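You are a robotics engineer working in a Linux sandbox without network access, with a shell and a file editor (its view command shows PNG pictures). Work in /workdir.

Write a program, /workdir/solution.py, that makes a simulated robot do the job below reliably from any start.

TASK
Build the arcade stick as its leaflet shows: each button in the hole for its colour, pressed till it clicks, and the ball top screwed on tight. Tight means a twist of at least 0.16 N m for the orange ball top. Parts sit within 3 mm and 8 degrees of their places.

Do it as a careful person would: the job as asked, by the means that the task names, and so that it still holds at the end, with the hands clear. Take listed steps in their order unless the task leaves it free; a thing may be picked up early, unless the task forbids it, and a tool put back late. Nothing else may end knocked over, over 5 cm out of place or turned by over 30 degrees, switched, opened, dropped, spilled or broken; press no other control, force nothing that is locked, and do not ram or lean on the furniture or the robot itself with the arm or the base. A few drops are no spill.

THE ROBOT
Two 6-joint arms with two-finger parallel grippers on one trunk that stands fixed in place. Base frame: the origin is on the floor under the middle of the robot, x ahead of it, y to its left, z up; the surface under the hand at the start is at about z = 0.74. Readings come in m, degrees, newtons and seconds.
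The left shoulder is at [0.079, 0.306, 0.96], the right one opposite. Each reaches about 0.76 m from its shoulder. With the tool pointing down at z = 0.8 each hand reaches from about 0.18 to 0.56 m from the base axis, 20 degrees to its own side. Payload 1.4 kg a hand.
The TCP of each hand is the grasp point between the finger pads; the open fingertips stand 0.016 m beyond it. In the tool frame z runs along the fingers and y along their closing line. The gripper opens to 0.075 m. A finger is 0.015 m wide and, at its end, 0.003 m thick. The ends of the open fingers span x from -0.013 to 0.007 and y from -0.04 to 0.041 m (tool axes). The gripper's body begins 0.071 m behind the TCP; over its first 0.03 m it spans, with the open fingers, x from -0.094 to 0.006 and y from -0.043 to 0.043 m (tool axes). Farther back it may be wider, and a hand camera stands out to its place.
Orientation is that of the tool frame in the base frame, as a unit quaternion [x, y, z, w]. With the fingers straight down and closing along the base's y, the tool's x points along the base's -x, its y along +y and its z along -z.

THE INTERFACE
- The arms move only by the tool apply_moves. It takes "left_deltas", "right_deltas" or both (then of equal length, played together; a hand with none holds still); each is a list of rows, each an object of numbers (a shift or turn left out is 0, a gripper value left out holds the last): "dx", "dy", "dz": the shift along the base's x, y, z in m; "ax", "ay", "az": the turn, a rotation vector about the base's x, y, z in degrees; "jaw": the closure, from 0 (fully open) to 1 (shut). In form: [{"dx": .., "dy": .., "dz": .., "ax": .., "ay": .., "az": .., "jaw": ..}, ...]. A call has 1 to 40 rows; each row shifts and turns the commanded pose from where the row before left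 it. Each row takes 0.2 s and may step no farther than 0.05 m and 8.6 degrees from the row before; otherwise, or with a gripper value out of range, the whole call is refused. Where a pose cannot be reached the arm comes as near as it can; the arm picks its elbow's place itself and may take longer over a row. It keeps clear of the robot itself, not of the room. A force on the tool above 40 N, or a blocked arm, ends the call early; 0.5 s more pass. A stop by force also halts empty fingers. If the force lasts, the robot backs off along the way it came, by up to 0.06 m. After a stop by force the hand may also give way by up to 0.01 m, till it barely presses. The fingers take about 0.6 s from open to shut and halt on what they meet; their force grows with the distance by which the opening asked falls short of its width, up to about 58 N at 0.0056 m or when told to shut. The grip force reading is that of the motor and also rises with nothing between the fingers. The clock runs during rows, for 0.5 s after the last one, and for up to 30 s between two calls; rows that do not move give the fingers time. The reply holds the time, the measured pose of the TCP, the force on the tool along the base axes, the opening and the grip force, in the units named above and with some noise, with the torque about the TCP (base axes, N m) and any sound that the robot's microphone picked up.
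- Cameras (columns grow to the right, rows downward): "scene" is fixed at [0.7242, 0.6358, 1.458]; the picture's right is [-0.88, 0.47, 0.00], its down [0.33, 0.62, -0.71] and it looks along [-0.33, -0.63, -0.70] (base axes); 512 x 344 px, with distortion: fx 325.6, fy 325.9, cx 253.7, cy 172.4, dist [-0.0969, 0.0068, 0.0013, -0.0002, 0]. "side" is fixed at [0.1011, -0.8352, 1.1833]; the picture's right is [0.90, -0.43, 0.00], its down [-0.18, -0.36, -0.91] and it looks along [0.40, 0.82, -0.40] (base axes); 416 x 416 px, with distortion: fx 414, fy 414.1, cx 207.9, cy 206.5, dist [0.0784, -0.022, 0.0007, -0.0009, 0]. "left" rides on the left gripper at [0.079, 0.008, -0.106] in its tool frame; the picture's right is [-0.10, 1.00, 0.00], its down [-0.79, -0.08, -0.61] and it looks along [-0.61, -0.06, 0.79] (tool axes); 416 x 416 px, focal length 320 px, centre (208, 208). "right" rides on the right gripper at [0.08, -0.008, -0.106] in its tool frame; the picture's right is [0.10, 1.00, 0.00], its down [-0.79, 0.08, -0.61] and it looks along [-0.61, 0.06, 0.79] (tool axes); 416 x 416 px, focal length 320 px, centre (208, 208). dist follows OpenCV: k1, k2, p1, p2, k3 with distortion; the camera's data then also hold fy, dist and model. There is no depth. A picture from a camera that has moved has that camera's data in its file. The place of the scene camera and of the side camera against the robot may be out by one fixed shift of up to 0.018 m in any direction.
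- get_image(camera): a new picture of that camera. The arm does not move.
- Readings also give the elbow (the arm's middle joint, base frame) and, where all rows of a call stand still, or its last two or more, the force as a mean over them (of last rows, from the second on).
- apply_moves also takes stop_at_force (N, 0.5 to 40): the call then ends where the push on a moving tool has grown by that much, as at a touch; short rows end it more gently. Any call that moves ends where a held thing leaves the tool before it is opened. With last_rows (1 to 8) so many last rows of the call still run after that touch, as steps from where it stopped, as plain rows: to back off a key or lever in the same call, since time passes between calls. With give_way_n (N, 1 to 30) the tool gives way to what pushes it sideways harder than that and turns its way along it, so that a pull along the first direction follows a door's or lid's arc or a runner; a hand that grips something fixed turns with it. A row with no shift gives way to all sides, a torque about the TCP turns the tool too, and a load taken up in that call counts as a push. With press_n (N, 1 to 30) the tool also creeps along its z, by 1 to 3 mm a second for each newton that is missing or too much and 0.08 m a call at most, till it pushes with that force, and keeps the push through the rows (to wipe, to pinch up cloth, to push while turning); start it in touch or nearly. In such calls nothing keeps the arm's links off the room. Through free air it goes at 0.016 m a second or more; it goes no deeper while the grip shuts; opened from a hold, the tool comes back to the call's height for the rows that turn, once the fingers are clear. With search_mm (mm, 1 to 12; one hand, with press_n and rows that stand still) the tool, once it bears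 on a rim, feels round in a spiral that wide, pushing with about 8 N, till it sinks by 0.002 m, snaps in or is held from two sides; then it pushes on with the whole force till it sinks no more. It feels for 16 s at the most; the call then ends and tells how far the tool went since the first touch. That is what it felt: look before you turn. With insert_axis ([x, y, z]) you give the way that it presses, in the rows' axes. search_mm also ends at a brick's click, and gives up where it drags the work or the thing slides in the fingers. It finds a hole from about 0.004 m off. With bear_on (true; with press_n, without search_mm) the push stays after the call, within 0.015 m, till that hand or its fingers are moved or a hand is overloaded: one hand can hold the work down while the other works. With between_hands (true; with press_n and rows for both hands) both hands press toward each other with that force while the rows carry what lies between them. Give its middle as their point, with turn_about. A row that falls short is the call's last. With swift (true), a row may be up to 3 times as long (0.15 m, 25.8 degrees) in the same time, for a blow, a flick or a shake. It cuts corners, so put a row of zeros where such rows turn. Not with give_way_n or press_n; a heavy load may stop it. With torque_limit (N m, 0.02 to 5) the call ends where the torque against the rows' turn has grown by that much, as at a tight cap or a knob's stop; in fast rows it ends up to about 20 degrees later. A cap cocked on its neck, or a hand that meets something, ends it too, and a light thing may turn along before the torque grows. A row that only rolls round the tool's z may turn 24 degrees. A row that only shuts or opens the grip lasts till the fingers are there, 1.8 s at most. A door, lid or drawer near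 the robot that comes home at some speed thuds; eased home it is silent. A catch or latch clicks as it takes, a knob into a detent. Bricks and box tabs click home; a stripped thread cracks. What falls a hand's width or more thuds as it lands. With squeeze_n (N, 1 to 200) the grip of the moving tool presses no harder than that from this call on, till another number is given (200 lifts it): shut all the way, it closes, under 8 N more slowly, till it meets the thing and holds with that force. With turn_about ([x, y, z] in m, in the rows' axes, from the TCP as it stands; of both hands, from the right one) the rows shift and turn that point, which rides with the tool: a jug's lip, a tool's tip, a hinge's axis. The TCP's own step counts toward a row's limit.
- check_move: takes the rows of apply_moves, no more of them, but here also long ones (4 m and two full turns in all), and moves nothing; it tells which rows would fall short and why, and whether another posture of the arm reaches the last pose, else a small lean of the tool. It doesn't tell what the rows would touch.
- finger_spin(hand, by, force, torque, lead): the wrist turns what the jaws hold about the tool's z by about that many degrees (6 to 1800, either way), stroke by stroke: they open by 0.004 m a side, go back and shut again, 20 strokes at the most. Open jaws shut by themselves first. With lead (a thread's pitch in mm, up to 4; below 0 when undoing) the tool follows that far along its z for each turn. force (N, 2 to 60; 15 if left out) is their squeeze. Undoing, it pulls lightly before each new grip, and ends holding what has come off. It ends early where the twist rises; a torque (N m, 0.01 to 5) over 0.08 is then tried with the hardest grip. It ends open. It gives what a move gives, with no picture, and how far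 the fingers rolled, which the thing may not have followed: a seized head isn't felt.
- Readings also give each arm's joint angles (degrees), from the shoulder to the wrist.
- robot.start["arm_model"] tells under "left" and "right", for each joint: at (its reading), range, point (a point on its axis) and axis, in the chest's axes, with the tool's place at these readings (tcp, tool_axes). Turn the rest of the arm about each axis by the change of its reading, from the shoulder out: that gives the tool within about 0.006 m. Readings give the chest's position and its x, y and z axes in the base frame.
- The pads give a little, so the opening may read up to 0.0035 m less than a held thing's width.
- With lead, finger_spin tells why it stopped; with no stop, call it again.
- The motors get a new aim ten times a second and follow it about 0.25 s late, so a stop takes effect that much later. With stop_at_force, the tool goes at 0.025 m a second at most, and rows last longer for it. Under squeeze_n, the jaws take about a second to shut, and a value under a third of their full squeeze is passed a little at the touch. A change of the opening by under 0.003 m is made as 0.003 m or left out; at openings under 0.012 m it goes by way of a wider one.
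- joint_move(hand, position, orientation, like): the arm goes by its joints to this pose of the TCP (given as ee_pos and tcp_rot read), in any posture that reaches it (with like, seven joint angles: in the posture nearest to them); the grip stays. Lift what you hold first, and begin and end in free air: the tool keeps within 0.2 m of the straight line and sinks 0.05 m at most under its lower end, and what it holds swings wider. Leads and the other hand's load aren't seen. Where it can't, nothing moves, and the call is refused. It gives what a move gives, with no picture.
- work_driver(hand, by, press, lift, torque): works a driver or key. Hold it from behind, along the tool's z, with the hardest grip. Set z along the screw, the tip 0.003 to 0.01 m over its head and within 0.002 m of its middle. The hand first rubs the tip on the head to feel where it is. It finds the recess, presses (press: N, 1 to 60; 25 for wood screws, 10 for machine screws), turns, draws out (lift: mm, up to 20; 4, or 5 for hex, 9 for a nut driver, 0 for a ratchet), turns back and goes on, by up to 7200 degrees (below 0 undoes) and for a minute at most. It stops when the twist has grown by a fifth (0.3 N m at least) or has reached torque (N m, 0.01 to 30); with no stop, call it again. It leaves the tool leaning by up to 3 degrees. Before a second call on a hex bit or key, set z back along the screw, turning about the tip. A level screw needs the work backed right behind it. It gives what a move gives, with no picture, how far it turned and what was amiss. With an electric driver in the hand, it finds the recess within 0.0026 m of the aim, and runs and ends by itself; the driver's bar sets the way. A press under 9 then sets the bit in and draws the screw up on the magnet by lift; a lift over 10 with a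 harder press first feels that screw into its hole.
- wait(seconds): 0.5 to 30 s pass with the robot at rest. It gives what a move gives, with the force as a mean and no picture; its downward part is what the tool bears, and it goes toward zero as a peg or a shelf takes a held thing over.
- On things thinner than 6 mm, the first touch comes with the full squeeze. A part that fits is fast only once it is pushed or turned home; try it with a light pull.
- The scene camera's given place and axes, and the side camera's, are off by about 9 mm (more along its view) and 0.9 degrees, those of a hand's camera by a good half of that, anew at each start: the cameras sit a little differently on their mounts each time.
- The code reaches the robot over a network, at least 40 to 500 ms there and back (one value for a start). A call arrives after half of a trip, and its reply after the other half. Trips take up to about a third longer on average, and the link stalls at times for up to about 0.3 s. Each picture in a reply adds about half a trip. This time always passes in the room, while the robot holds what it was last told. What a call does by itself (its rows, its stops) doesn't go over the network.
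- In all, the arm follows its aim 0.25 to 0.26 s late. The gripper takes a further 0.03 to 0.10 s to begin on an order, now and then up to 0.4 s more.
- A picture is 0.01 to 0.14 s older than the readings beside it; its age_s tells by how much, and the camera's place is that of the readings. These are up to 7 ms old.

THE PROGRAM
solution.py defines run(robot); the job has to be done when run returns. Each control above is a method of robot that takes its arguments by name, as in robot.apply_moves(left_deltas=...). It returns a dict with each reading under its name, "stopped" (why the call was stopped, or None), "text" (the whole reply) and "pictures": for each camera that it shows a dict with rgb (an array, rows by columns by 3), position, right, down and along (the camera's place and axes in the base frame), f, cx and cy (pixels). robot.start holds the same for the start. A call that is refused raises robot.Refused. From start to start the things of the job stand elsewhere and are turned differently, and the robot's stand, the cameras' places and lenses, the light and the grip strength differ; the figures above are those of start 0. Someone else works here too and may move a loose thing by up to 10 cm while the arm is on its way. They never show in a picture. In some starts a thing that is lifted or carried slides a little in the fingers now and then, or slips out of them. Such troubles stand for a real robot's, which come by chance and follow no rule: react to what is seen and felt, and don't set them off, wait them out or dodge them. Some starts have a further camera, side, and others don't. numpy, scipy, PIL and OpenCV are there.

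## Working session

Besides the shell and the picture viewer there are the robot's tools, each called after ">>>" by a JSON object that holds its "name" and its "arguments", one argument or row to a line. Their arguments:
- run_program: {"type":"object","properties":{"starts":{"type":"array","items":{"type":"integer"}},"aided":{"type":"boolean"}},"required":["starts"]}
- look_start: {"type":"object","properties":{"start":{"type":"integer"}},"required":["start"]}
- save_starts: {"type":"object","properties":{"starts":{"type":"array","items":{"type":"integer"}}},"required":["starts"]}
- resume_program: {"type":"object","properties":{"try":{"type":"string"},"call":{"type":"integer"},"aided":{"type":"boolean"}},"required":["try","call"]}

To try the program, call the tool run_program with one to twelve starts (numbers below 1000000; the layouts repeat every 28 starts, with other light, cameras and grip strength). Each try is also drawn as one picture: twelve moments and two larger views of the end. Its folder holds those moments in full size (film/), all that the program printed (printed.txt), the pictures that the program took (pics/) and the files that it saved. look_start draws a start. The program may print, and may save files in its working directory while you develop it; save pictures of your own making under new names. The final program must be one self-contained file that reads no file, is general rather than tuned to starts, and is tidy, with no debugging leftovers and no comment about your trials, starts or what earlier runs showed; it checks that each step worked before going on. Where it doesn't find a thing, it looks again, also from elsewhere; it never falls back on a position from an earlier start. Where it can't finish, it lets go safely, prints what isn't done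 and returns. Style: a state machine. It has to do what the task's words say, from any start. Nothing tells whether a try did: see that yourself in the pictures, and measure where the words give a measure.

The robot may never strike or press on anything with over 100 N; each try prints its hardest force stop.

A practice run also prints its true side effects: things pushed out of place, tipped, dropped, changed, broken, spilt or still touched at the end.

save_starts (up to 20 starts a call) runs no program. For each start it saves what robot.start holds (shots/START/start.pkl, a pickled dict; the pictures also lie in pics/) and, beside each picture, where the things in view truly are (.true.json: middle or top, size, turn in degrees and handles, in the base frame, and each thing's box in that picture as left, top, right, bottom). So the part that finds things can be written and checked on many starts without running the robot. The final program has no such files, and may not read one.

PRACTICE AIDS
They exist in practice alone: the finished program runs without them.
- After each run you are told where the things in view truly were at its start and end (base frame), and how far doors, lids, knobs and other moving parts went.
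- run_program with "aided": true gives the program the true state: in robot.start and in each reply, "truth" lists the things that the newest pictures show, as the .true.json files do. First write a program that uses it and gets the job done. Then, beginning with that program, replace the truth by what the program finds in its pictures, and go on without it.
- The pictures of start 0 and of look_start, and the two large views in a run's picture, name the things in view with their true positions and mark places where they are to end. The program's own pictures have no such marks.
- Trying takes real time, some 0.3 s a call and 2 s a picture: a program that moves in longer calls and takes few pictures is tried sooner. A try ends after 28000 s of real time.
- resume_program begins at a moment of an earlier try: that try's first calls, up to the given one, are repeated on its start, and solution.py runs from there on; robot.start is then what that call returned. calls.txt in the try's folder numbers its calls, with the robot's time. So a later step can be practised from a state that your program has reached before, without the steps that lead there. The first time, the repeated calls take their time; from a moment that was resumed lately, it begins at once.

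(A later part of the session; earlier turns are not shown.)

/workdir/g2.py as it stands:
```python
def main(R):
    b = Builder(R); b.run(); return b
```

>>> {"name": "run_program", "arguments": {
  "starts": [332,333,334,335,336,337,338,339,340,341,342,343]
}}

```text
start 332: the program ran to its end; ended at 1551 s after 631 calls; force stops 0; side effects: none; picture: runs/080_start332/film.png
truly, at the start (base frame, m): grey arcade stick case middle [0.512, -0.124, 0.789], turned -93.0 degrees; black shaft cover middle [0.518, 0.265, 0.755], turned -85.0 degrees; white dust washer middle [0.633, 0.125, 0.755], turned -90.0 degrees; wooden palm rest middle [0.308, 0.196, 0.748], turned 142.0 degrees; red arcade button middle [0.674, -0.174, 0.756], turned -40.0 degrees; yellow arcade button middle [0.363, 0.004, 0.756], turned -47.0 degrees; green arcade button middle [0.25, -0.28, 0.756], turned -135.0 degrees; blue arcade button middle [0.561, -0.388, 0.756], turned -127.0 degrees; green arcade button middle [0.664, 0.234, 0.756], turned -90.0 degrees; blue arcade button middle [0.423, -0.442, 0.756], turned 173.0 degrees; red arcade button middle [0.359, -0.33, 0.756], turned 17.0 degrees; yellow arcade button middle [0.713, 0.095, 0.756], turned -149.0 degrees; small white arcade button middle [0.426, -0.371, 0.756], turned -147.0 degrees; small purple arcade button middle [0.662, -0.02, 0.756], turned 99.0 degrees; orange ball top middle [0.485, 0.146, 0.756], turned -37.0 degrees; lever parts board middle [0.605, 0.125, 0.747], turned -90.0 degrees
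truly, at the end (base frame, m): grey arcade stick case middle [0.49, -0.148, 0.789], turned -85.0 degrees; black shaft cover middle [0.496, -0.052, 0.811], turned -115.0 degrees; white dust washer middle [0.496, -0.052, 0.797], turned -130.0 degrees; wooden palm rest middle [0.416, -0.155, 0.804], turned -84.0 degrees; red arcade button middle [0.511, -0.141, 0.791], turned -31.0 degrees; yellow arcade button middle [0.527, -0.181, 0.791], turned 128.0 degrees; green arcade button middle [0.531, -0.222, 0.791], turned 111.0 degrees; blue arcade button middle [0.527, -0.263, 0.791], turned -69.0 degrees; green arcade button middle [0.47, -0.145, 0.791], turned -132.0 degrees; blue arcade button middle [0.485, -0.184, 0.791], turned 176.0 degrees; red arcade button middle [0.489, -0.225, 0.791], turned 40.0 degrees; yellow arcade button middle [0.485, -0.267, 0.791], turned 145.0 degrees; small white arcade button middle [0.555, -0.016, 0.791], turned -95.0 degrees; small purple arcade button middle [0.561, -0.081, 0.791], turned 90.0 degrees; orange ball top middle [0.496, -0.052, 0.845], turned -54.0 degrees; black pickup middle [0.48, -0.59, 0.757], turned -90.0 degrees
Fitted: white button.
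Fitted: purple button.
Fitted: red button.
Fitted: yellow button.
Fitted: green button.
Fitted: blue button.
Fitted: green button.
Fitted: blue button.
Fitted: red button.
Fitted: yellow button.
Fitted: shaft cover.
Fitted: dust washer.
Fitted: ball top.
Setback: the palm rest is not in its seat.
Fitted: palm rest.
The arcade stick is built.

start 333: the program ran to its end; ended at 1471 s after 622 calls; force stops 0; side effects: none; picture: runs/080_start333/film.png
truly, at the start (base frame, m): grey arcade stick case middle [0.501, -0.023, 0.789], turned -92.0 degrees; black shaft cover middle [0.56, 0.187, 0.755], turned -111.0 degrees; white dust washer middle [0.677, 0.223, 0.755], turned -98.0 degrees; wooden palm rest middle [0.39, 0.383, 0.748], turned 95.0 degrees; red arcade button middle [0.681, -0.218, 0.756], turned 4.0 degrees; yellow arcade button middle [0.464, 0.365, 0.756], turned -42.0 degrees; green arcade button middle [0.541, -0.256, 0.756], turned -46.0 degrees; blue arcade button middle [0.687, -0.123, 0.756], turned 12.0 degrees; green arcade button middle [0.324, -0.05, 0.756], turned -84.0 degrees; blue arcade button middle [0.317, -0.18, 0.756], turned 173.0 degrees; red arcade button middle [0.414, -0.269, 0.756], turned 4.0 degrees; yellow arcade button middle [0.351, 0.17, 0.756], turned 47.0 degrees; small white arcade button middle [0.532, -0.373, 0.756], turned 164.0 degrees; small purple arcade button middle [0.55, 0.273, 0.756], turned -124.0 degrees; orange ball top middle [0.666, -0.015, 0.756], turned 51.0 degrees; black pickup middle [0.48, -0.49, 0.757], turned -90.0 degrees
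truly, at the end (base frame, m): grey arcade stick case middle [0.477, -0.027, 0.789], turned -83.0 degrees; black shaft cover middle [0.48, 0.069, 0.811], turned -143.0 degrees; white dust washer middle [0.48, 0.07, 0.797], turned -119.0 degrees; wooden palm rest middle [0.403, -0.035, 0.804], turned -83.0 degrees; red arcade button middle [0.498, -0.019, 0.791], turned 34.0 degrees; yellow arcade button middle [0.474, -0.146, 0.791], turned -88.0 degrees; green arcade button middle [0.519, -0.1, 0.791], turned -77.0 degrees; blue arcade button middle [0.516, -0.141, 0.791], turned 37.0 degrees; green arcade button middle [0.456, -0.024, 0.791], turned 1.0 degrees; blue arcade button middle [0.473, -0.064, 0.791], turned 109.0 degrees; red arcade button middle [0.478, -0.104, 0.791], turned -38.0 degrees; yellow arcade button middle [0.515, -0.059, 0.791], turned 47.0 degrees; small white arcade button middle [0.539, 0.106, 0.791], turned -145.0 degrees; small purple arcade button middle [0.547, 0.042, 0.791], turned -139.0 degrees; orange ball top middle [0.481, 0.069, 0.845], turned 79.0 degrees; black pickup middle [0.48, -0.49, 0.757], turned -90.0 degrees
Fitted: white button.
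Fitted: purple button.
Fitted: red button.
Fitted: yellow button.
Fitted: green button.
Setback: the blue button is not where it was seen.
Fitted: blue button.
Fitted: green button.
Fitted: blue button.
Fitted: red button.
Fitted: yellow button.
Fitted: shaft cover.
Fitted: dust washer.
Fitted: ball top.
Fitted: palm rest.
The arcade stick is built.

start 334: the program ran to its end; ended at 1546 s after 554 calls; force stops 0; side effects: none; picture: runs/080_start334/film.png
truly, at the start (base frame, m): grey arcade stick case middle [0.465, -0.13, 0.789], turned -90.0 degrees; black shaft cover middle [0.321, -0.03, 0.755], turned 96.0 degrees; white dust washer middle [0.545, 0.15, 0.755], turned -92.0 degrees; wooden palm rest middle [0.526, 0.337, 0.748], turned -148.0 degrees; red arcade button middle [0.273, -0.182, 0.756], turned -26.0 degrees; yellow arcade button middle [0.678, 0.154, 0.756], turned -58.0 degrees; green arcade button middle [0.496, -0.341, 0.756], turned 151.0 degrees; blue arcade button middle [0.207, -0.208, 0.756], turned 172.0 degrees; green arcade button middle [0.269, 0.15, 0.756], turned 151.0 degrees; blue arcade button middle [0.635, -0.257, 0.756], turned -101.0 degrees; red arcade button middle [0.575, -0.478, 0.756], turned 97.0 degrees; yellow arcade button middle [0.423, 0.194, 0.756], turned 13.0 degrees; small white arcade button middle [0.437, -0.39, 0.756], turned -99.0 degrees; small purple arcade button middle [0.4, 0.076, 0.756], turned -172.0 degrees; orange ball top middle [0.602, 0.017, 0.756], turned 174.0 degrees; lever parts board middle [0.517, 0.151, 0.747], turned -92.0 degrees
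truly, at the end (base frame, m): grey arcade stick case middle [0.452, -0.145, 0.789], turned -85.0 degrees; black shaft cover middle [0.458, -0.048, 0.811], turned 97.0 degrees; white dust washer middle [0.459, -0.048, 0.797], turned -134.0 degrees; wooden palm rest middle [0.378, -0.151, 0.804], turned 95.0 degrees; red arcade button middle [0.473, -0.138, 0.791], turned 43.0 degrees; yellow arcade button middle [0.489, -0.177, 0.791], turned -86.0 degrees; green arcade button middle [0.493, -0.218, 0.791], turned -134.0 degrees; blue arcade button middle [0.447, -0.181, 0.791], turned 99.0 degrees; green arcade button middle [0.432, -0.142, 0.791], turned -137.0 degrees; blue arcade button middle [0.489, -0.26, 0.791], turned -71.0 degrees; red arcade button middle [0.451, -0.222, 0.791], turned 168.0 degrees; yellow arcade button middle [0.447, -0.264, 0.791], turned -9.0 degrees; small white arcade button middle [0.517, -0.013, 0.791], turned -49.0 degrees; small purple arcade button middle [0.523, -0.078, 0.791], turned 158.0 degrees; orange ball top middle [0.458, -0.049, 0.845], turned 161.0 degrees; black pickup middle [0.43, -0.59, 0.757], turned -90.0 degrees
Fitted: white button.
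Fitted: purple button.
Fitted: red button.
Fitted: yellow button.
Fitted: green button.
Fitted: blue button.
Fitted: green button.
Fitted: blue button.
Fitted: red button.
Fitted: yellow button.
Fitted: shaft cover.
Fitted: dust washer.
Fitted: ball top.
Fitted: palm rest.
The arcade stick is built.

start 335: the program ran to its end; ended at 1411 s after 590 calls; force stops 0; side effects: none; picture: runs/080_start335/film.png
truly, at the start (base frame, m): grey arcade stick case middle [0.529, -0.187, 0.789], turned 86.0 degrees; black shaft cover middle [0.389, 0.081, 0.755], turned 125.0 degrees; white dust washer middle [0.61, 0.089, 0.755], turned -87.0 degrees; wooden palm rest middle [0.48, 0.277, 0.748], turned 172.0 degrees; red arcade button middle [0.259, -0.35, 0.756], turned -15.0 degrees; yellow arcade button middle [0.263, 0.066, 0.756], turned 171.0 degrees; green arcade button middle [0.671, -0.418, 0.756], turned -58.0 degrees; blue arcade button middle [0.334, -0.234, 0.756], turned -176.0 degrees; green arcade button middle [0.32, 0.078, 0.756], turned 110.0 degrees; blue arcade button middle [0.473, -0.446, 0.756], turned -152.0 degrees; red arcade button middle [0.329, -0.163, 0.756], turned 161.0 degrees; yellow arcade button middle [0.297, 0.144, 0.756], turned 173.0 degrees; small white arcade button middle [0.392, -0.411, 0.756], turned -116.0 degrees; small purple arcade button middle [0.379, -0.107, 0.756], turned -38.0 degrees; orange ball top middle [0.376, -0.003, 0.756], turned -118.0 degrees; black pickup middle [0.43, -0.59, 0.757], turned -90.0 degrees
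truly, at the end (base frame, m): grey arcade stick case middle [0.502, -0.2, 0.789], turned 77.0 degrees; black shaft cover middle [0.467, -0.289, 0.811], turned 133.0 degrees; white dust washer middle [0.466, -0.289, 0.797], turned -91.0 degrees; wooden palm rest middle [0.574, -0.216, 0.804], turned -103.0 degrees; red arcade button middle [0.527, -0.127, 0.791], turned 115.0 degrees; yellow arcade button middle [0.477, -0.157, 0.791], turned -175.0 degrees; green arcade button middle [0.521, -0.209, 0.791], turned -43.0 degrees; blue arcade button middle [0.503, -0.079, 0.791], turned 90.0 degrees; green arcade button middle [0.486, -0.117, 0.791], turned 127.0 degrees; blue arcade button middle [0.518, -0.166, 0.791], turned -93.0 degrees; red arcade button middle [0.48, -0.2, 0.791], turned 137.0 degrees; yellow arcade button middle [0.544, -0.088, 0.791], turned 132.0 degrees; small white arcade button middle [0.4, -0.305, 0.791], turned -112.0 degrees; small purple arcade button middle [0.414, -0.241, 0.791], turned -117.0 degrees; orange ball top middle [0.467, -0.289, 0.845], turned -164.0 degrees; black pickup middle [0.43, -0.59, 0.757], turned -90.0 degrees
Fitted: white button.
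Fitted: purple button.
Fitted: red button.
Fitted: yellow button.
Fitted: green button.
Fitted: blue button.
Fitted: green button.
Fitted: blue button.
Fitted: red button.
Fitted: yellow button.
Fitted: shaft cover.
Fitted: dust washer.
Fitted: ball top.
Setback: the left arm stopped in row 6 (left hand): the held thing left the tool; the commanded pose is now the measured one.
Fitted: palm rest.
The arcade stick is built.

start 336: the program ran to its end; ended at 1475 s after 606 calls; force stops 0; side effects: none; picture: runs/080_start336/film.png
truly, at the start (base frame, m): grey arcade stick case middle [0.509, -0.104, 0.789], turned -93.0 degrees; black shaft cover middle [0.661, 0.073, 0.755], turned -107.0 degrees; white dust washer middle [0.583, 0.175, 0.755], turned -90.0 degrees; wooden palm rest middle [0.439, 0.282, 0.748], turned -1.0 degrees; red arcade button middle [0.357, -0.301, 0.756], turned 46.0 degrees; yellow arcade button middle [0.593, 0.372, 0.756], turned -7.0 degrees; green arcade button middle [0.417, -0.379, 0.756], turned -136.0 degrees; blue arcade button middle [0.417, -0.476, 0.756], turned 83.0 degrees; green arcade button middle [0.295, 0.099, 0.756], turned -25.0 degrees; blue arcade button middle [0.604, -0.377, 0.756], turned -157.0 degrees; red arcade button middle [0.512, -0.377, 0.756], turned -20.0 degrees; yellow arcade button middle [0.398, 0.125, 0.756], turned -175.0 degrees; small white arcade button middle [0.344, -0.201, 0.756], turned 179.0 degrees; small purple arcade button middle [0.748, 0.137, 0.756], turned -99.0 degrees; orange ball top middle [0.664, 0.144, 0.756], turned -2.0 degrees; black pickup middle [0.43, -0.54, 0.757], turned -90.0 degrees
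truly, at the end (base frame, m): grey arcade stick case middle [0.509, -0.104, 0.789], turned -93.0 degrees; black shaft cover middle [0.528, -0.01, 0.811], turned -104.0 degrees; white dust washer middle [0.528, -0.01, 0.797], turned -52.0 degrees; wooden palm rest middle [0.435, -0.1, 0.804], turned -93.0 degrees; red arcade button middle [0.531, -0.1, 0.791], turned -23.0 degrees; yellow arcade button middle [0.487, -0.221, 0.791], turned -91.0 degrees; green arcade button middle [0.539, -0.183, 0.791], turned 161.0 degrees; blue arcade button middle [0.499, -0.14, 0.791], turned 49.0 degrees; green arcade button middle [0.489, -0.098, 0.791], turned -98.0 degrees; blue arcade button middle [0.529, -0.223, 0.791], turned -114.0 degrees; red arcade button middle [0.497, -0.181, 0.791], turned 34.0 degrees; yellow arcade button middle [0.541, -0.142, 0.791], turned -177.0 degrees; small white arcade button middle [0.592, 0.017, 0.791], turned -147.0 degrees; small purple arcade button middle [0.589, -0.048, 0.791], turned -109.0 degrees; orange ball top middle [0.529, -0.01, 0.845], turned -21.0 degrees; black pickup middle [0.43, -0.54, 0.757], turned -90.0 degrees
Fitted: white button.
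Fitted: purple button.
Fitted: red button.
Fitted: yellow button.
Fitted: green button.
Fitted: blue button.
Setback: the right arm stopped in row 5 (right hand): the held thing left the tool; the commanded pose is now the measured one.
Fitted: green button.
Fitted: blue button.
Fitted: red button.
Fitted: yellow button.
Fitted: shaft cover.
Fitted: dust washer.
Fitted: ball top.
Fitted: palm rest.
The arcade stick is built.

start 337: the program ran to its end; ended at 1333 s after 531 calls; force stops 0; side effects: none; picture: runs/080_start337/film.png
truly, at the start (base frame, m): grey arcade stick case middle [0.45, -0.03, 0.789], turned -4.0 degrees; black shaft cover middle [0.453, 0.129, 0.755], turned -38.0 degrees; white dust washer middle [0.639, 0.304, 0.755], turned -85.0 degrees; wooden palm rest middle [0.576, 0.457, 0.748], turned -25.0 degrees; red arcade button middle [0.743, -0.131, 0.756], turned 16.0 degrees; yellow arcade button middle [0.292, 0.315, 0.756], turned -137.0 degrees; green arcade button middle [0.699, -0.284, 0.756], turned 48.0 degrees; blue arcade button middle [0.632, -0.176, 0.756], turned -20.0 degrees; green arcade button middle [0.487, 0.254, 0.756], turned -144.0 degrees; blue arcade button middle [0.214, -0.074, 0.756], turned 49.0 degrees; red arcade button middle [0.438, -0.211, 0.756], turned 159.0 degrees; yellow arcade button middle [0.314, 0.138, 0.756], turned -124.0 degrees; small white arcade button middle [0.546, -0.236, 0.756], turned 80.0 degrees; small purple arcade button middle [0.383, 0.118, 0.756], turned 53.0 degrees; orange ball top middle [0.531, 0.155, 0.756], turned -87.0 degrees; lever parts board middle [0.611, 0.301, 0.747], turned -85.0 degrees
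truly, at the end (base frame, m): grey arcade stick case middle [0.45, -0.03, 0.789], turned -4.0 degrees; black shaft cover middle [0.355, -0.009, 0.811], turned -66.0 degrees; white dust washer middle [0.355, -0.009, 0.797], turned -138.0 degrees; wooden palm rest middle [0.444, -0.104, 0.804], turned -4.0 degrees; red arcade button middle [0.526, -0.043, 0.791], turned 31.0 degrees; yellow arcade button middle [0.566, -0.054, 0.791], turned -116.0 degrees; green arcade button middle [0.443, -0.05, 0.791], turned 80.0 degrees; blue arcade button middle [0.569, -0.012, 0.791], turned -17.0 degrees; green arcade button middle [0.529, -0.001, 0.791], turned -171.0 degrees; blue arcade button middle [0.485, -0.04, 0.791], turned -19.0 degrees; red arcade button middle [0.446, -0.008, 0.791], turned -100.0 degrees; yellow arcade button middle [0.488, 0.001, 0.791], turned -125.0 degrees; small white arcade button middle [0.33, 0.055, 0.791], turned 52.0 degrees; small purple arcade button middle [0.395, 0.051, 0.791], turned -28.0 degrees; orange ball top middle [0.356, -0.009, 0.845], turned -117.0 degrees; silver pickup middle [0.48, -0.515, 0.757], turned -90.0 degrees
Fitted: white button.
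Fitted: purple button.
Fitted: red button.
Fitted: yellow button.
Fitted: green button.
Fitted: blue button.
Fitted: green button.
Fitted: blue button.
Fitted: red button.
Fitted: yellow button.
Fitted: shaft cover.
Fitted: dust washer.
Fitted: ball top.
Fitted: palm rest.
The arcade stick is built.

start 338: the program ran to its end; ended at 1558 s after 573 calls; force stops 0; side effects: none; picture: runs/080_start338/film.png
truly, at the start (base frame, m): grey arcade stick case middle [0.465, 0.02, 0.789], turned -90.0 degrees; black shaft cover middle [0.665, 0.272, 0.755], turned 22.0 degrees; white dust washer middle [0.514, 0.26, 0.755], turned -88.0 degrees; wooden palm rest middle [0.483, 0.377, 0.748], turned 2.0 degrees; red arcade button middle [0.335, -0.277, 0.756], turned 42.0 degrees; yellow arcade button middle [0.368, 0.486, 0.756], turned -35.0 degrees; green arcade button middle [0.396, -0.328, 0.756], turned 10.0 degrees; blue arcade button middle [0.515, -0.331, 0.756], turned 41.0 degrees; green arcade button middle [0.331, 0.221, 0.756], turned -71.0 degrees; blue arcade button middle [0.581, -0.225, 0.756], turned -51.0 degrees; red arcade button middle [0.525, -0.212, 0.756], turned 92.0 degrees; yellow arcade button middle [0.316, 0.35, 0.756], turned 179.0 degrees; small white arcade button middle [0.285, -0.033, 0.756], turned 20.0 degrees; small purple arcade button middle [0.319, 0.04, 0.756], turned 37.0 degrees; orange ball top middle [0.618, -0.097, 0.756], turned 27.0 degrees; lever parts board middle [0.486, 0.259, 0.747], turned -88.0 degrees
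truly, at the end (base frame, m): grey arcade stick case middle [0.465, 0.02, 0.789], turned -90.0 degrees; black shaft cover middle [0.48, 0.115, 0.811], turned -3.0 degrees; white dust washer middle [0.479, 0.115, 0.797], turned -7.0 degrees; wooden palm rest middle [0.391, 0.021, 0.804], turned -90.0 degrees; red arcade button middle [0.457, -0.057, 0.791], turned -6.0 degrees; yellow arcade button middle [0.449, -0.098, 0.791], turned -111.0 degrees; green arcade button middle [0.499, -0.057, 0.791], turned -44.0 degrees; blue arcade button middle [0.457, -0.016, 0.791], turned 11.0 degrees; green arcade button middle [0.445, 0.025, 0.791], turned -47.0 degrees; blue arcade button middle [0.491, -0.098, 0.791], turned 126.0 degrees; red arcade button middle [0.487, 0.025, 0.791], turned 119.0 degrees; yellow arcade button middle [0.499, -0.016, 0.791], turned 106.0 degrees; small white arcade button middle [0.542, 0.145, 0.791], turned 162.0 degrees; small purple arcade button middle [0.542, 0.08, 0.791], turned -125.0 degrees; orange ball top middle [0.48, 0.115, 0.845], turned 97.0 degrees; silver pickup middle [0.43, -0.515, 0.757], turned -90.0 degrees
Fitted: white button.
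Fitted: purple button.
Fitted: red button.
Fitted: yellow button.
Fitted: green button.
Fitted: blue button.
Fitted: green button.
Fitted: blue button.
Fitted: red button.
Fitted: yellow button.
Fitted: shaft cover.
Fitted: dust washer.
Setback: the ball top is not where it was seen.
Fitted: ball top.
Fitted: palm rest.
The arcade stick is built.

start 339: the program ran to its end; ended at 1268 s after 561 calls; force stops 0; side effects: none; picture: runs/080_start339/film.png
truly, at the start (base frame, m): grey arcade stick case middle [0.465, -0.111, 0.789], turned -87.0 degrees; black shaft cover middle [0.392, 0.258, 0.755], turned -46.0 degrees; white dust washer middle [0.58, 0.165, 0.755], turned -91.0 degrees; wooden palm rest middle [0.424, 0.346, 0.748], turned 157.0 degrees; red arcade button middle [0.562, -0.352, 0.756], turned -134.0 degrees; yellow arcade button middle [0.309, -0.05, 0.756], turned -178.0 degrees; green arcade button middle [0.383, -0.392, 0.756], turned 171.0 degrees; blue arcade button middle [0.248, -0.11, 0.756], turned 20.0 degrees; green arcade button middle [0.682, 0.251, 0.756], turned 10.0 degrees; blue arcade button middle [0.304, -0.175, 0.756], turned -168.0 degrees; red arcade button middle [0.426, -0.317, 0.756], turned 73.0 degrees; yellow arcade button middle [0.661, 0.105, 0.756], turned 85.0 degrees; small white arcade button middle [0.623, -0.194, 0.756], turned -52.0 degrees; small purple arcade button middle [0.209, 0.091, 0.756], turned -44.0 degrees; orange ball top middle [0.352, 0.128, 0.756], turned -116.0 degrees; lever parts board middle [0.552, 0.166, 0.747], turned -91.0 degrees
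truly, at the end (base frame, m): grey arcade stick case middle [0.465, -0.111, 0.789], turned -87.0 degrees; black shaft cover middle [0.475, -0.015, 0.811], turned 40.0 degrees; white dust washer middle [0.474, -0.015, 0.797], turned -117.0 degrees; wooden palm rest middle [0.391, -0.114, 0.804], turned 93.0 degrees; red arcade button middle [0.461, -0.188, 0.791], turned 9.0 degrees; yellow arcade button middle [0.501, -0.145, 0.791], turned 69.0 degrees; green arcade button middle [0.503, -0.186, 0.791], turned -125.0 degrees; blue arcade button middle [0.459, -0.147, 0.791], turned -51.0 degrees; green arcade button middle [0.445, -0.107, 0.791], turned -31.0 degrees; blue arcade button middle [0.497, -0.227, 0.791], turned 139.0 degrees; red arcade button middle [0.487, -0.104, 0.791], turned 52.0 degrees; yellow arcade button middle [0.456, -0.229, 0.791], turned 11.0 degrees; small white arcade button middle [0.536, 0.018, 0.791], turned -28.0 degrees; small purple arcade button middle [0.539, -0.047, 0.791], turned -159.0 degrees; orange ball top middle [0.475, -0.015, 0.845], turned -136.0 degrees; black pickup middle [0.43, -0.54, 0.757], turned -90.0 degrees
Fitted: white button.
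Fitted: purple button.
Fitted: red button.
Fitted: yellow button.
Fitted: green button.
Fitted: blue button.
Fitted: green button.
Fitted: blue button.
Fitted: red button.
Fitted: yellow button.
Fitted: shaft cover.
Fitted: dust washer.
Fitted: ball top.
Fitted: palm rest.
The arcade stick is built.

start 340: the program ran to its end; ended at 1308 s after 553 calls; force stops 0; side effects: none; picture: runs/080_start340/film.png
truly, at the start (base frame, m): grey arcade stick case middle [0.368, -0.118, 0.789], turned 33.0 degrees; black shaft cover middle [0.446, 0.185, 0.755], turned -31.0 degrees; white dust washer middle [0.583, 0.175, 0.755], turned -90.0 degrees; wooden palm rest middle [0.316, 0.347, 0.748], turned 3.0 degrees; red arcade button middle [0.624, -0.299, 0.756], turned 53.0 degrees; yellow arcade button middle [0.649, 0.146, 0.756], turned 172.0 degrees; green arcade button middle [0.521, -0.362, 0.756], turned -68.0 degrees; blue arcade button middle [0.303, -0.376, 0.756], turned 128.0 degrees; green arcade button middle [0.505, 0.318, 0.756], turned -54.0 degrees; blue arcade button middle [0.427, -0.353, 0.756], turned 79.0 degrees; red arcade button middle [0.633, -0.152, 0.756], turned 35.0 degrees; yellow arcade button middle [0.433, 0.121, 0.756], turned -143.0 degrees; small white arcade button middle [0.369, -0.319, 0.756], turned -41.0 degrees; small purple arcade button middle [0.371, 0.085, 0.756], turned 139.0 degrees; orange ball top middle [0.185, 0.118, 0.756], turned 81.0 degrees; black pickup middle [0.43, -0.54, 0.757], turned -90.0 degrees
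truly, at the end (base frame, m): grey arcade stick case middle [0.368, -0.118, 0.789], turned 33.0 degrees; black shaft cover middle [0.28, -0.157, 0.811], turned 40.0 degrees; white dust washer middle [0.28, -0.158, 0.797], turned -154.0 degrees; wooden palm rest middle [0.407, -0.181, 0.804], turned 33.0 degrees; red arcade button middle [0.437, -0.084, 0.791], turned 122.0 degrees; yellow arcade button middle [0.476, -0.068, 0.791], turned 157.0 degrees; green arcade button middle [0.414, -0.048, 0.791], turned -20.0 degrees; blue arcade button middle [0.402, -0.106, 0.791], turned -136.0 degrees; green arcade button middle [0.374, -0.138, 0.791], turned -107.0 degrees; blue arcade button middle [0.453, -0.033, 0.791], turned 70.0 degrees; red arcade button middle [0.352, -0.103, 0.791], turned 58.0 degrees; yellow arcade button middle [0.38, -0.07, 0.791], turned -64.0 degrees; small white arcade button middle [0.221, -0.121, 0.791], turned 15.0 degrees; small purple arcade button middle [0.276, -0.086, 0.791], turned 74.0 degrees; orange ball top middle [0.28, -0.157, 0.845], turned 103.0 degrees; black pickup middle [0.43, -0.54, 0.757], turned -90.0 degrees
Fitted: white button.
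Fitted: purple button.
Fitted: red button.
Fitted: yellow button.
Fitted: green button.
Fitted: blue button.
Fitted: green button.
Fitted: blue button.
Fitted: red button.
Fitted: yellow button.
Fitted: shaft cover.
Fitted: dust washer.
Fitted: ball top.
Fitted: palm rest.
The arcade stick is built.

start 341: the program ran to its end; ended at 1486 s after 545 calls; force stops 0; side effects: none; picture: runs/080_start341/film.png
truly, at the start (base frame, m): grey arcade stick case middle [0.465, -0.13, 0.789], turned -90.0 degrees; black shaft cover middle [0.417, 0.072, 0.755], turned 178.0 degrees; white dust washer middle [0.567, 0.138, 0.755], turned -95.0 degrees; wooden palm rest middle [0.593, 0.346, 0.748], turned -98.0 degrees; red arcade button middle [0.43, -0.358, 0.756], turned 122.0 degrees; yellow arcade button middle [0.633, -0.161, 0.756], turned 18.0 degrees; green arcade button middle [0.632, -0.223, 0.756], turned -170.0 degrees; blue arcade button middle [0.291, -0.268, 0.756], turned -74.0 degrees; green arcade button middle [0.264, -0.09, 0.756], turned -45.0 degrees; blue arcade button middle [0.522, -0.388, 0.756], turned 48.0 degrees; red arcade button middle [0.506, -0.499, 0.756], turned -110.0 degrees; yellow arcade button middle [0.376, 0.13, 0.756], turned 86.0 degrees; small white arcade button middle [0.447, -0.413, 0.756], turned 8.0 degrees; small purple arcade button middle [0.623, 0.012, 0.756], turned -25.0 degrees; orange ball top middle [0.247, 0.048, 0.756], turned 55.0 degrees; black pickup middle [0.43, -0.59, 0.757], turned -90.0 degrees
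truly, at the end (base frame, m): grey arcade stick case middle [0.465, -0.13, 0.789], turned -90.0 degrees; black shaft cover middle [0.48, -0.034, 0.811], turned -179.0 degrees; white dust washer middle [0.48, -0.034, 0.797], turned 24.0 degrees; wooden palm rest middle [0.39, -0.13, 0.804], turned 90.0 degrees; red arcade button middle [0.487, -0.125, 0.791], turned 159.0 degrees; yellow arcade button middle [0.499, -0.166, 0.791], turned 55.0 degrees; green arcade button middle [0.499, -0.207, 0.791], turned -137.0 degrees; blue arcade button middle [0.457, -0.166, 0.791], turned -107.0 degrees; green arcade button middle [0.445, -0.125, 0.791], turned -66.0 degrees; blue arcade button middle [0.491, -0.248, 0.791], turned 94.0 degrees; red arcade button middle [0.457, -0.207, 0.791], turned -68.0 degrees; yellow arcade button middle [0.449, -0.248, 0.791], turned -37.0 degrees; small white arcade button middle [0.542, -0.005, 0.791], turned 55.0 degrees; small purple arcade button middle [0.542, -0.07, 0.791], turned -37.0 degrees; orange ball top middle [0.48, -0.035, 0.845], turned 125.0 degrees; black pickup middle [0.43, -0.59, 0.757], turned -90.0 degrees
Fitted: white button.
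Fitted: purple button.
Fitted: red button.
Setback: the yellow button is not where it was seen.
Fitted: yellow button.
Fitted: green button.
Fitted: blue button.
Fitted: green button.
Fitted: blue button.
Fitted: red button.
Fitted: yellow button.
Fitted: shaft cover.
Fitted: dust washer.
Fitted: ball top.
Fitted: palm rest.
The arcade stick is built.

start 342: the program ran to its end; ended at 1723 s after 626 calls; force stops 0; side effects: none; picture: runs/080_start342/film.png
truly, at the start (base frame, m): grey arcade stick case middle [0.454, -0.122, 0.789], turned -91.0 degrees; black shaft cover middle [0.644, 0.017, 0.755], turned 180.0 degrees; white dust washer middle [0.586, 0.187, 0.755], turned -93.0 degrees; wooden palm rest middle [0.304, 0.296, 0.748], turned 19.0 degrees; red arcade button middle [0.249, -0.067, 0.756], turned 76.0 degrees; yellow arcade button middle [0.54, 0.353, 0.756], turned -49.0 degrees; green arcade button middle [0.532, -0.393, 0.756], turned -41.0 degrees; blue arcade button middle [0.416, -0.358, 0.756], turned 90.0 degrees; green arcade button middle [0.341, 0.135, 0.756], turned -162.0 degrees; blue arcade button middle [0.243, -0.403, 0.756], turned 153.0 degrees; red arcade button middle [0.265, -0.312, 0.756], turned 96.0 degrees; yellow arcade button middle [0.354, 0.074, 0.756], turned -28.0 degrees; small white arcade button middle [0.606, -0.259, 0.756], turned 171.0 degrees; small purple arcade button middle [0.44, 0.125, 0.756], turned -180.0 degrees; orange ball top middle [0.643, 0.242, 0.756], turned 123.0 degrees; lever parts board middle [0.558, 0.189, 0.747], turned -93.0 degrees
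truly, at the end (base frame, m): grey arcade stick case middle [0.454, -0.121, 0.789], turned -91.0 degrees; black shaft cover middle [0.47, -0.026, 0.811], turned 148.0 degrees; white dust washer middle [0.47, -0.027, 0.797], turned -118.0 degrees; wooden palm rest middle [0.38, -0.121, 0.804], turned -91.0 degrees; red arcade button middle [0.476, -0.117, 0.791], turned 53.0 degrees; yellow arcade button middle [0.436, -0.239, 0.791], turned -127.0 degrees; green arcade button middle [0.487, -0.199, 0.791], turned -42.0 degrees; blue arcade button middle [0.478, -0.24, 0.791], turned 131.0 degrees; green arcade button middle [0.434, -0.116, 0.791], turned 62.0 degrees; blue arcade button middle [0.445, -0.157, 0.791], turned -175.0 degrees; red arcade button middle [0.445, -0.198, 0.791], turned 23.0 degrees; yellow arcade button middle [0.487, -0.158, 0.791], turned -43.0 degrees; small white arcade button middle [0.533, 0.002, 0.791], turned -163.0 degrees; small purple arcade button middle [0.532, -0.063, 0.791], turned 160.0 degrees; orange ball top middle [0.471, -0.027, 0.845], turned 93.0 degrees; black pickup middle [0.43, -0.54, 0.757], turned -90.0 degrees
Fitted: white button.
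Fitted: purple button.
Fitted: red button.
Fitted: yellow button.
Fitted: green button.
Fitted: blue button.
Fitted: green button.
Fitted: blue button.
Fitted: red button.
Fitted: yellow button.
Fitted: shaft cover.
Fitted: dust washer.
Fitted: ball top.
Setback: the palm rest is not in its seat.
Fitted: palm rest.
The arcade stick is built.

start 343: the program ran to its end; ended at 1629 s after 623 calls; force stops 0; side effects: none; picture: runs/080_start343/film.png
truly, at the start (base frame, m): grey arcade stick case middle [0.465, -0.03, 0.789], turned -90.0 degrees; black shaft cover middle [0.579, 0.318, 0.747], turned -166.0 degrees; white dust washer middle [0.616, 0.241, 0.755], turned -81.0 degrees; wooden palm rest middle [0.282, 0.257, 0.748], turned -86.0 degrees; red arcade button middle [0.307, -0.122, 0.756], turned 150.0 degrees; yellow arcade button middle [0.295, 0.08, 0.756], turned -13.0 degrees; green arcade button middle [0.572, -0.258, 0.756], turned -62.0 degrees; blue arcade button middle [0.362, -0.346, 0.756], turned -136.0 degrees; green arcade button middle [0.505, 0.358, 0.756], turned -104.0 degrees; blue arcade button middle [0.632, -0.164, 0.756], turned 131.0 degrees; red arcade button middle [0.48, -0.36, 0.756], turned 30.0 degrees; yellow arcade button middle [0.427, 0.403, 0.756], turned -173.0 degrees; small white arcade button middle [0.394, -0.26, 0.756], turned 23.0 degrees; small purple arcade button middle [0.637, -0.092, 0.756], turned -64.0 degrees; orange ball top middle [0.61, -0.008, 0.756], turned -3.0 degrees; lever parts board middle [0.588, 0.237, 0.747], turned -81.0 degrees
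truly, at the end (base frame, m): grey arcade stick case middle [0.436, -0.031, 0.789], turned -79.0 degrees; black shaft cover middle [0.434, 0.066, 0.811], turned 103.0 degrees; white dust washer middle [0.434, 0.066, 0.797], turned 76.0 degrees; wooden palm rest middle [0.363, -0.045, 0.804], turned -80.0 degrees; red arcade button middle [0.457, -0.022, 0.791], turned 154.0 degrees; yellow arcade button middle [0.476, -0.06, 0.791], turned 57.0 degrees; green arcade button middle [0.484, -0.101, 0.791], turned -118.0 degrees; blue arcade button middle [0.435, -0.068, 0.791], turned -148.0 degrees; green arcade button middle [0.415, -0.03, 0.791], turned 126.0 degrees; blue arcade button middle [0.483, -0.142, 0.791], turned 150.0 degrees; red arcade button middle [0.442, -0.108, 0.791], turned 7.0 degrees; yellow arcade button middle [0.442, -0.15, 0.791], turned 127.0 degrees; small white arcade button middle [0.489, 0.106, 0.791], turned 63.0 degrees; small purple arcade button middle [0.501, 0.042, 0.791], turned -41.0 degrees; orange ball top middle [0.433, 0.065, 0.845], turned 25.0 degrees; black pickup middle [0.43, -0.49, 0.757], turned -90.0 degrees
Fitted: white button.
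Fitted: purple button.
Fitted: red button.
Fitted: yellow button.
Setback: the green button is not where it was seen.
Fitted: green button.
Fitted: blue button.
Fitted: green button.
Fitted: blue button.
Fitted: red button.
Fitted: yellow button.
Setback: the shaft cover is not in its seat.
Fitted: shaft cover.
Fitted: dust washer.
Fitted: ball top.
Fitted: palm rest.
The arcade stick is built.
```

```bash
cd /workdir && ls runs/080_start332 runs/080_start332/film | head -40; cat runs/080_start332/printed.txt | head; grep -n "def verdict" -A40 g2.py | head -70
```

```text
runs/080_start332:
calls.txt
film
film.png
pics
printed.txt
solution.py

runs/080_start332/film:
00_0s.png
01_45s.png
02_83s.png
03_135s.png
04_204s.png
05_343s.png
06_485s.png
07_728s.png
08_859s.png
09_1063s.png
10_1248s.png
11_1551s.png
Fitted: white button.
Fitted: purple button.
Fitted: red button.
Fitted: yellow button.
Fitted: green button.
Fitted: blue button.
Fitted: green button.
Fitted: blue button.
Fitted: red button.
Fitted: yellow button.
```

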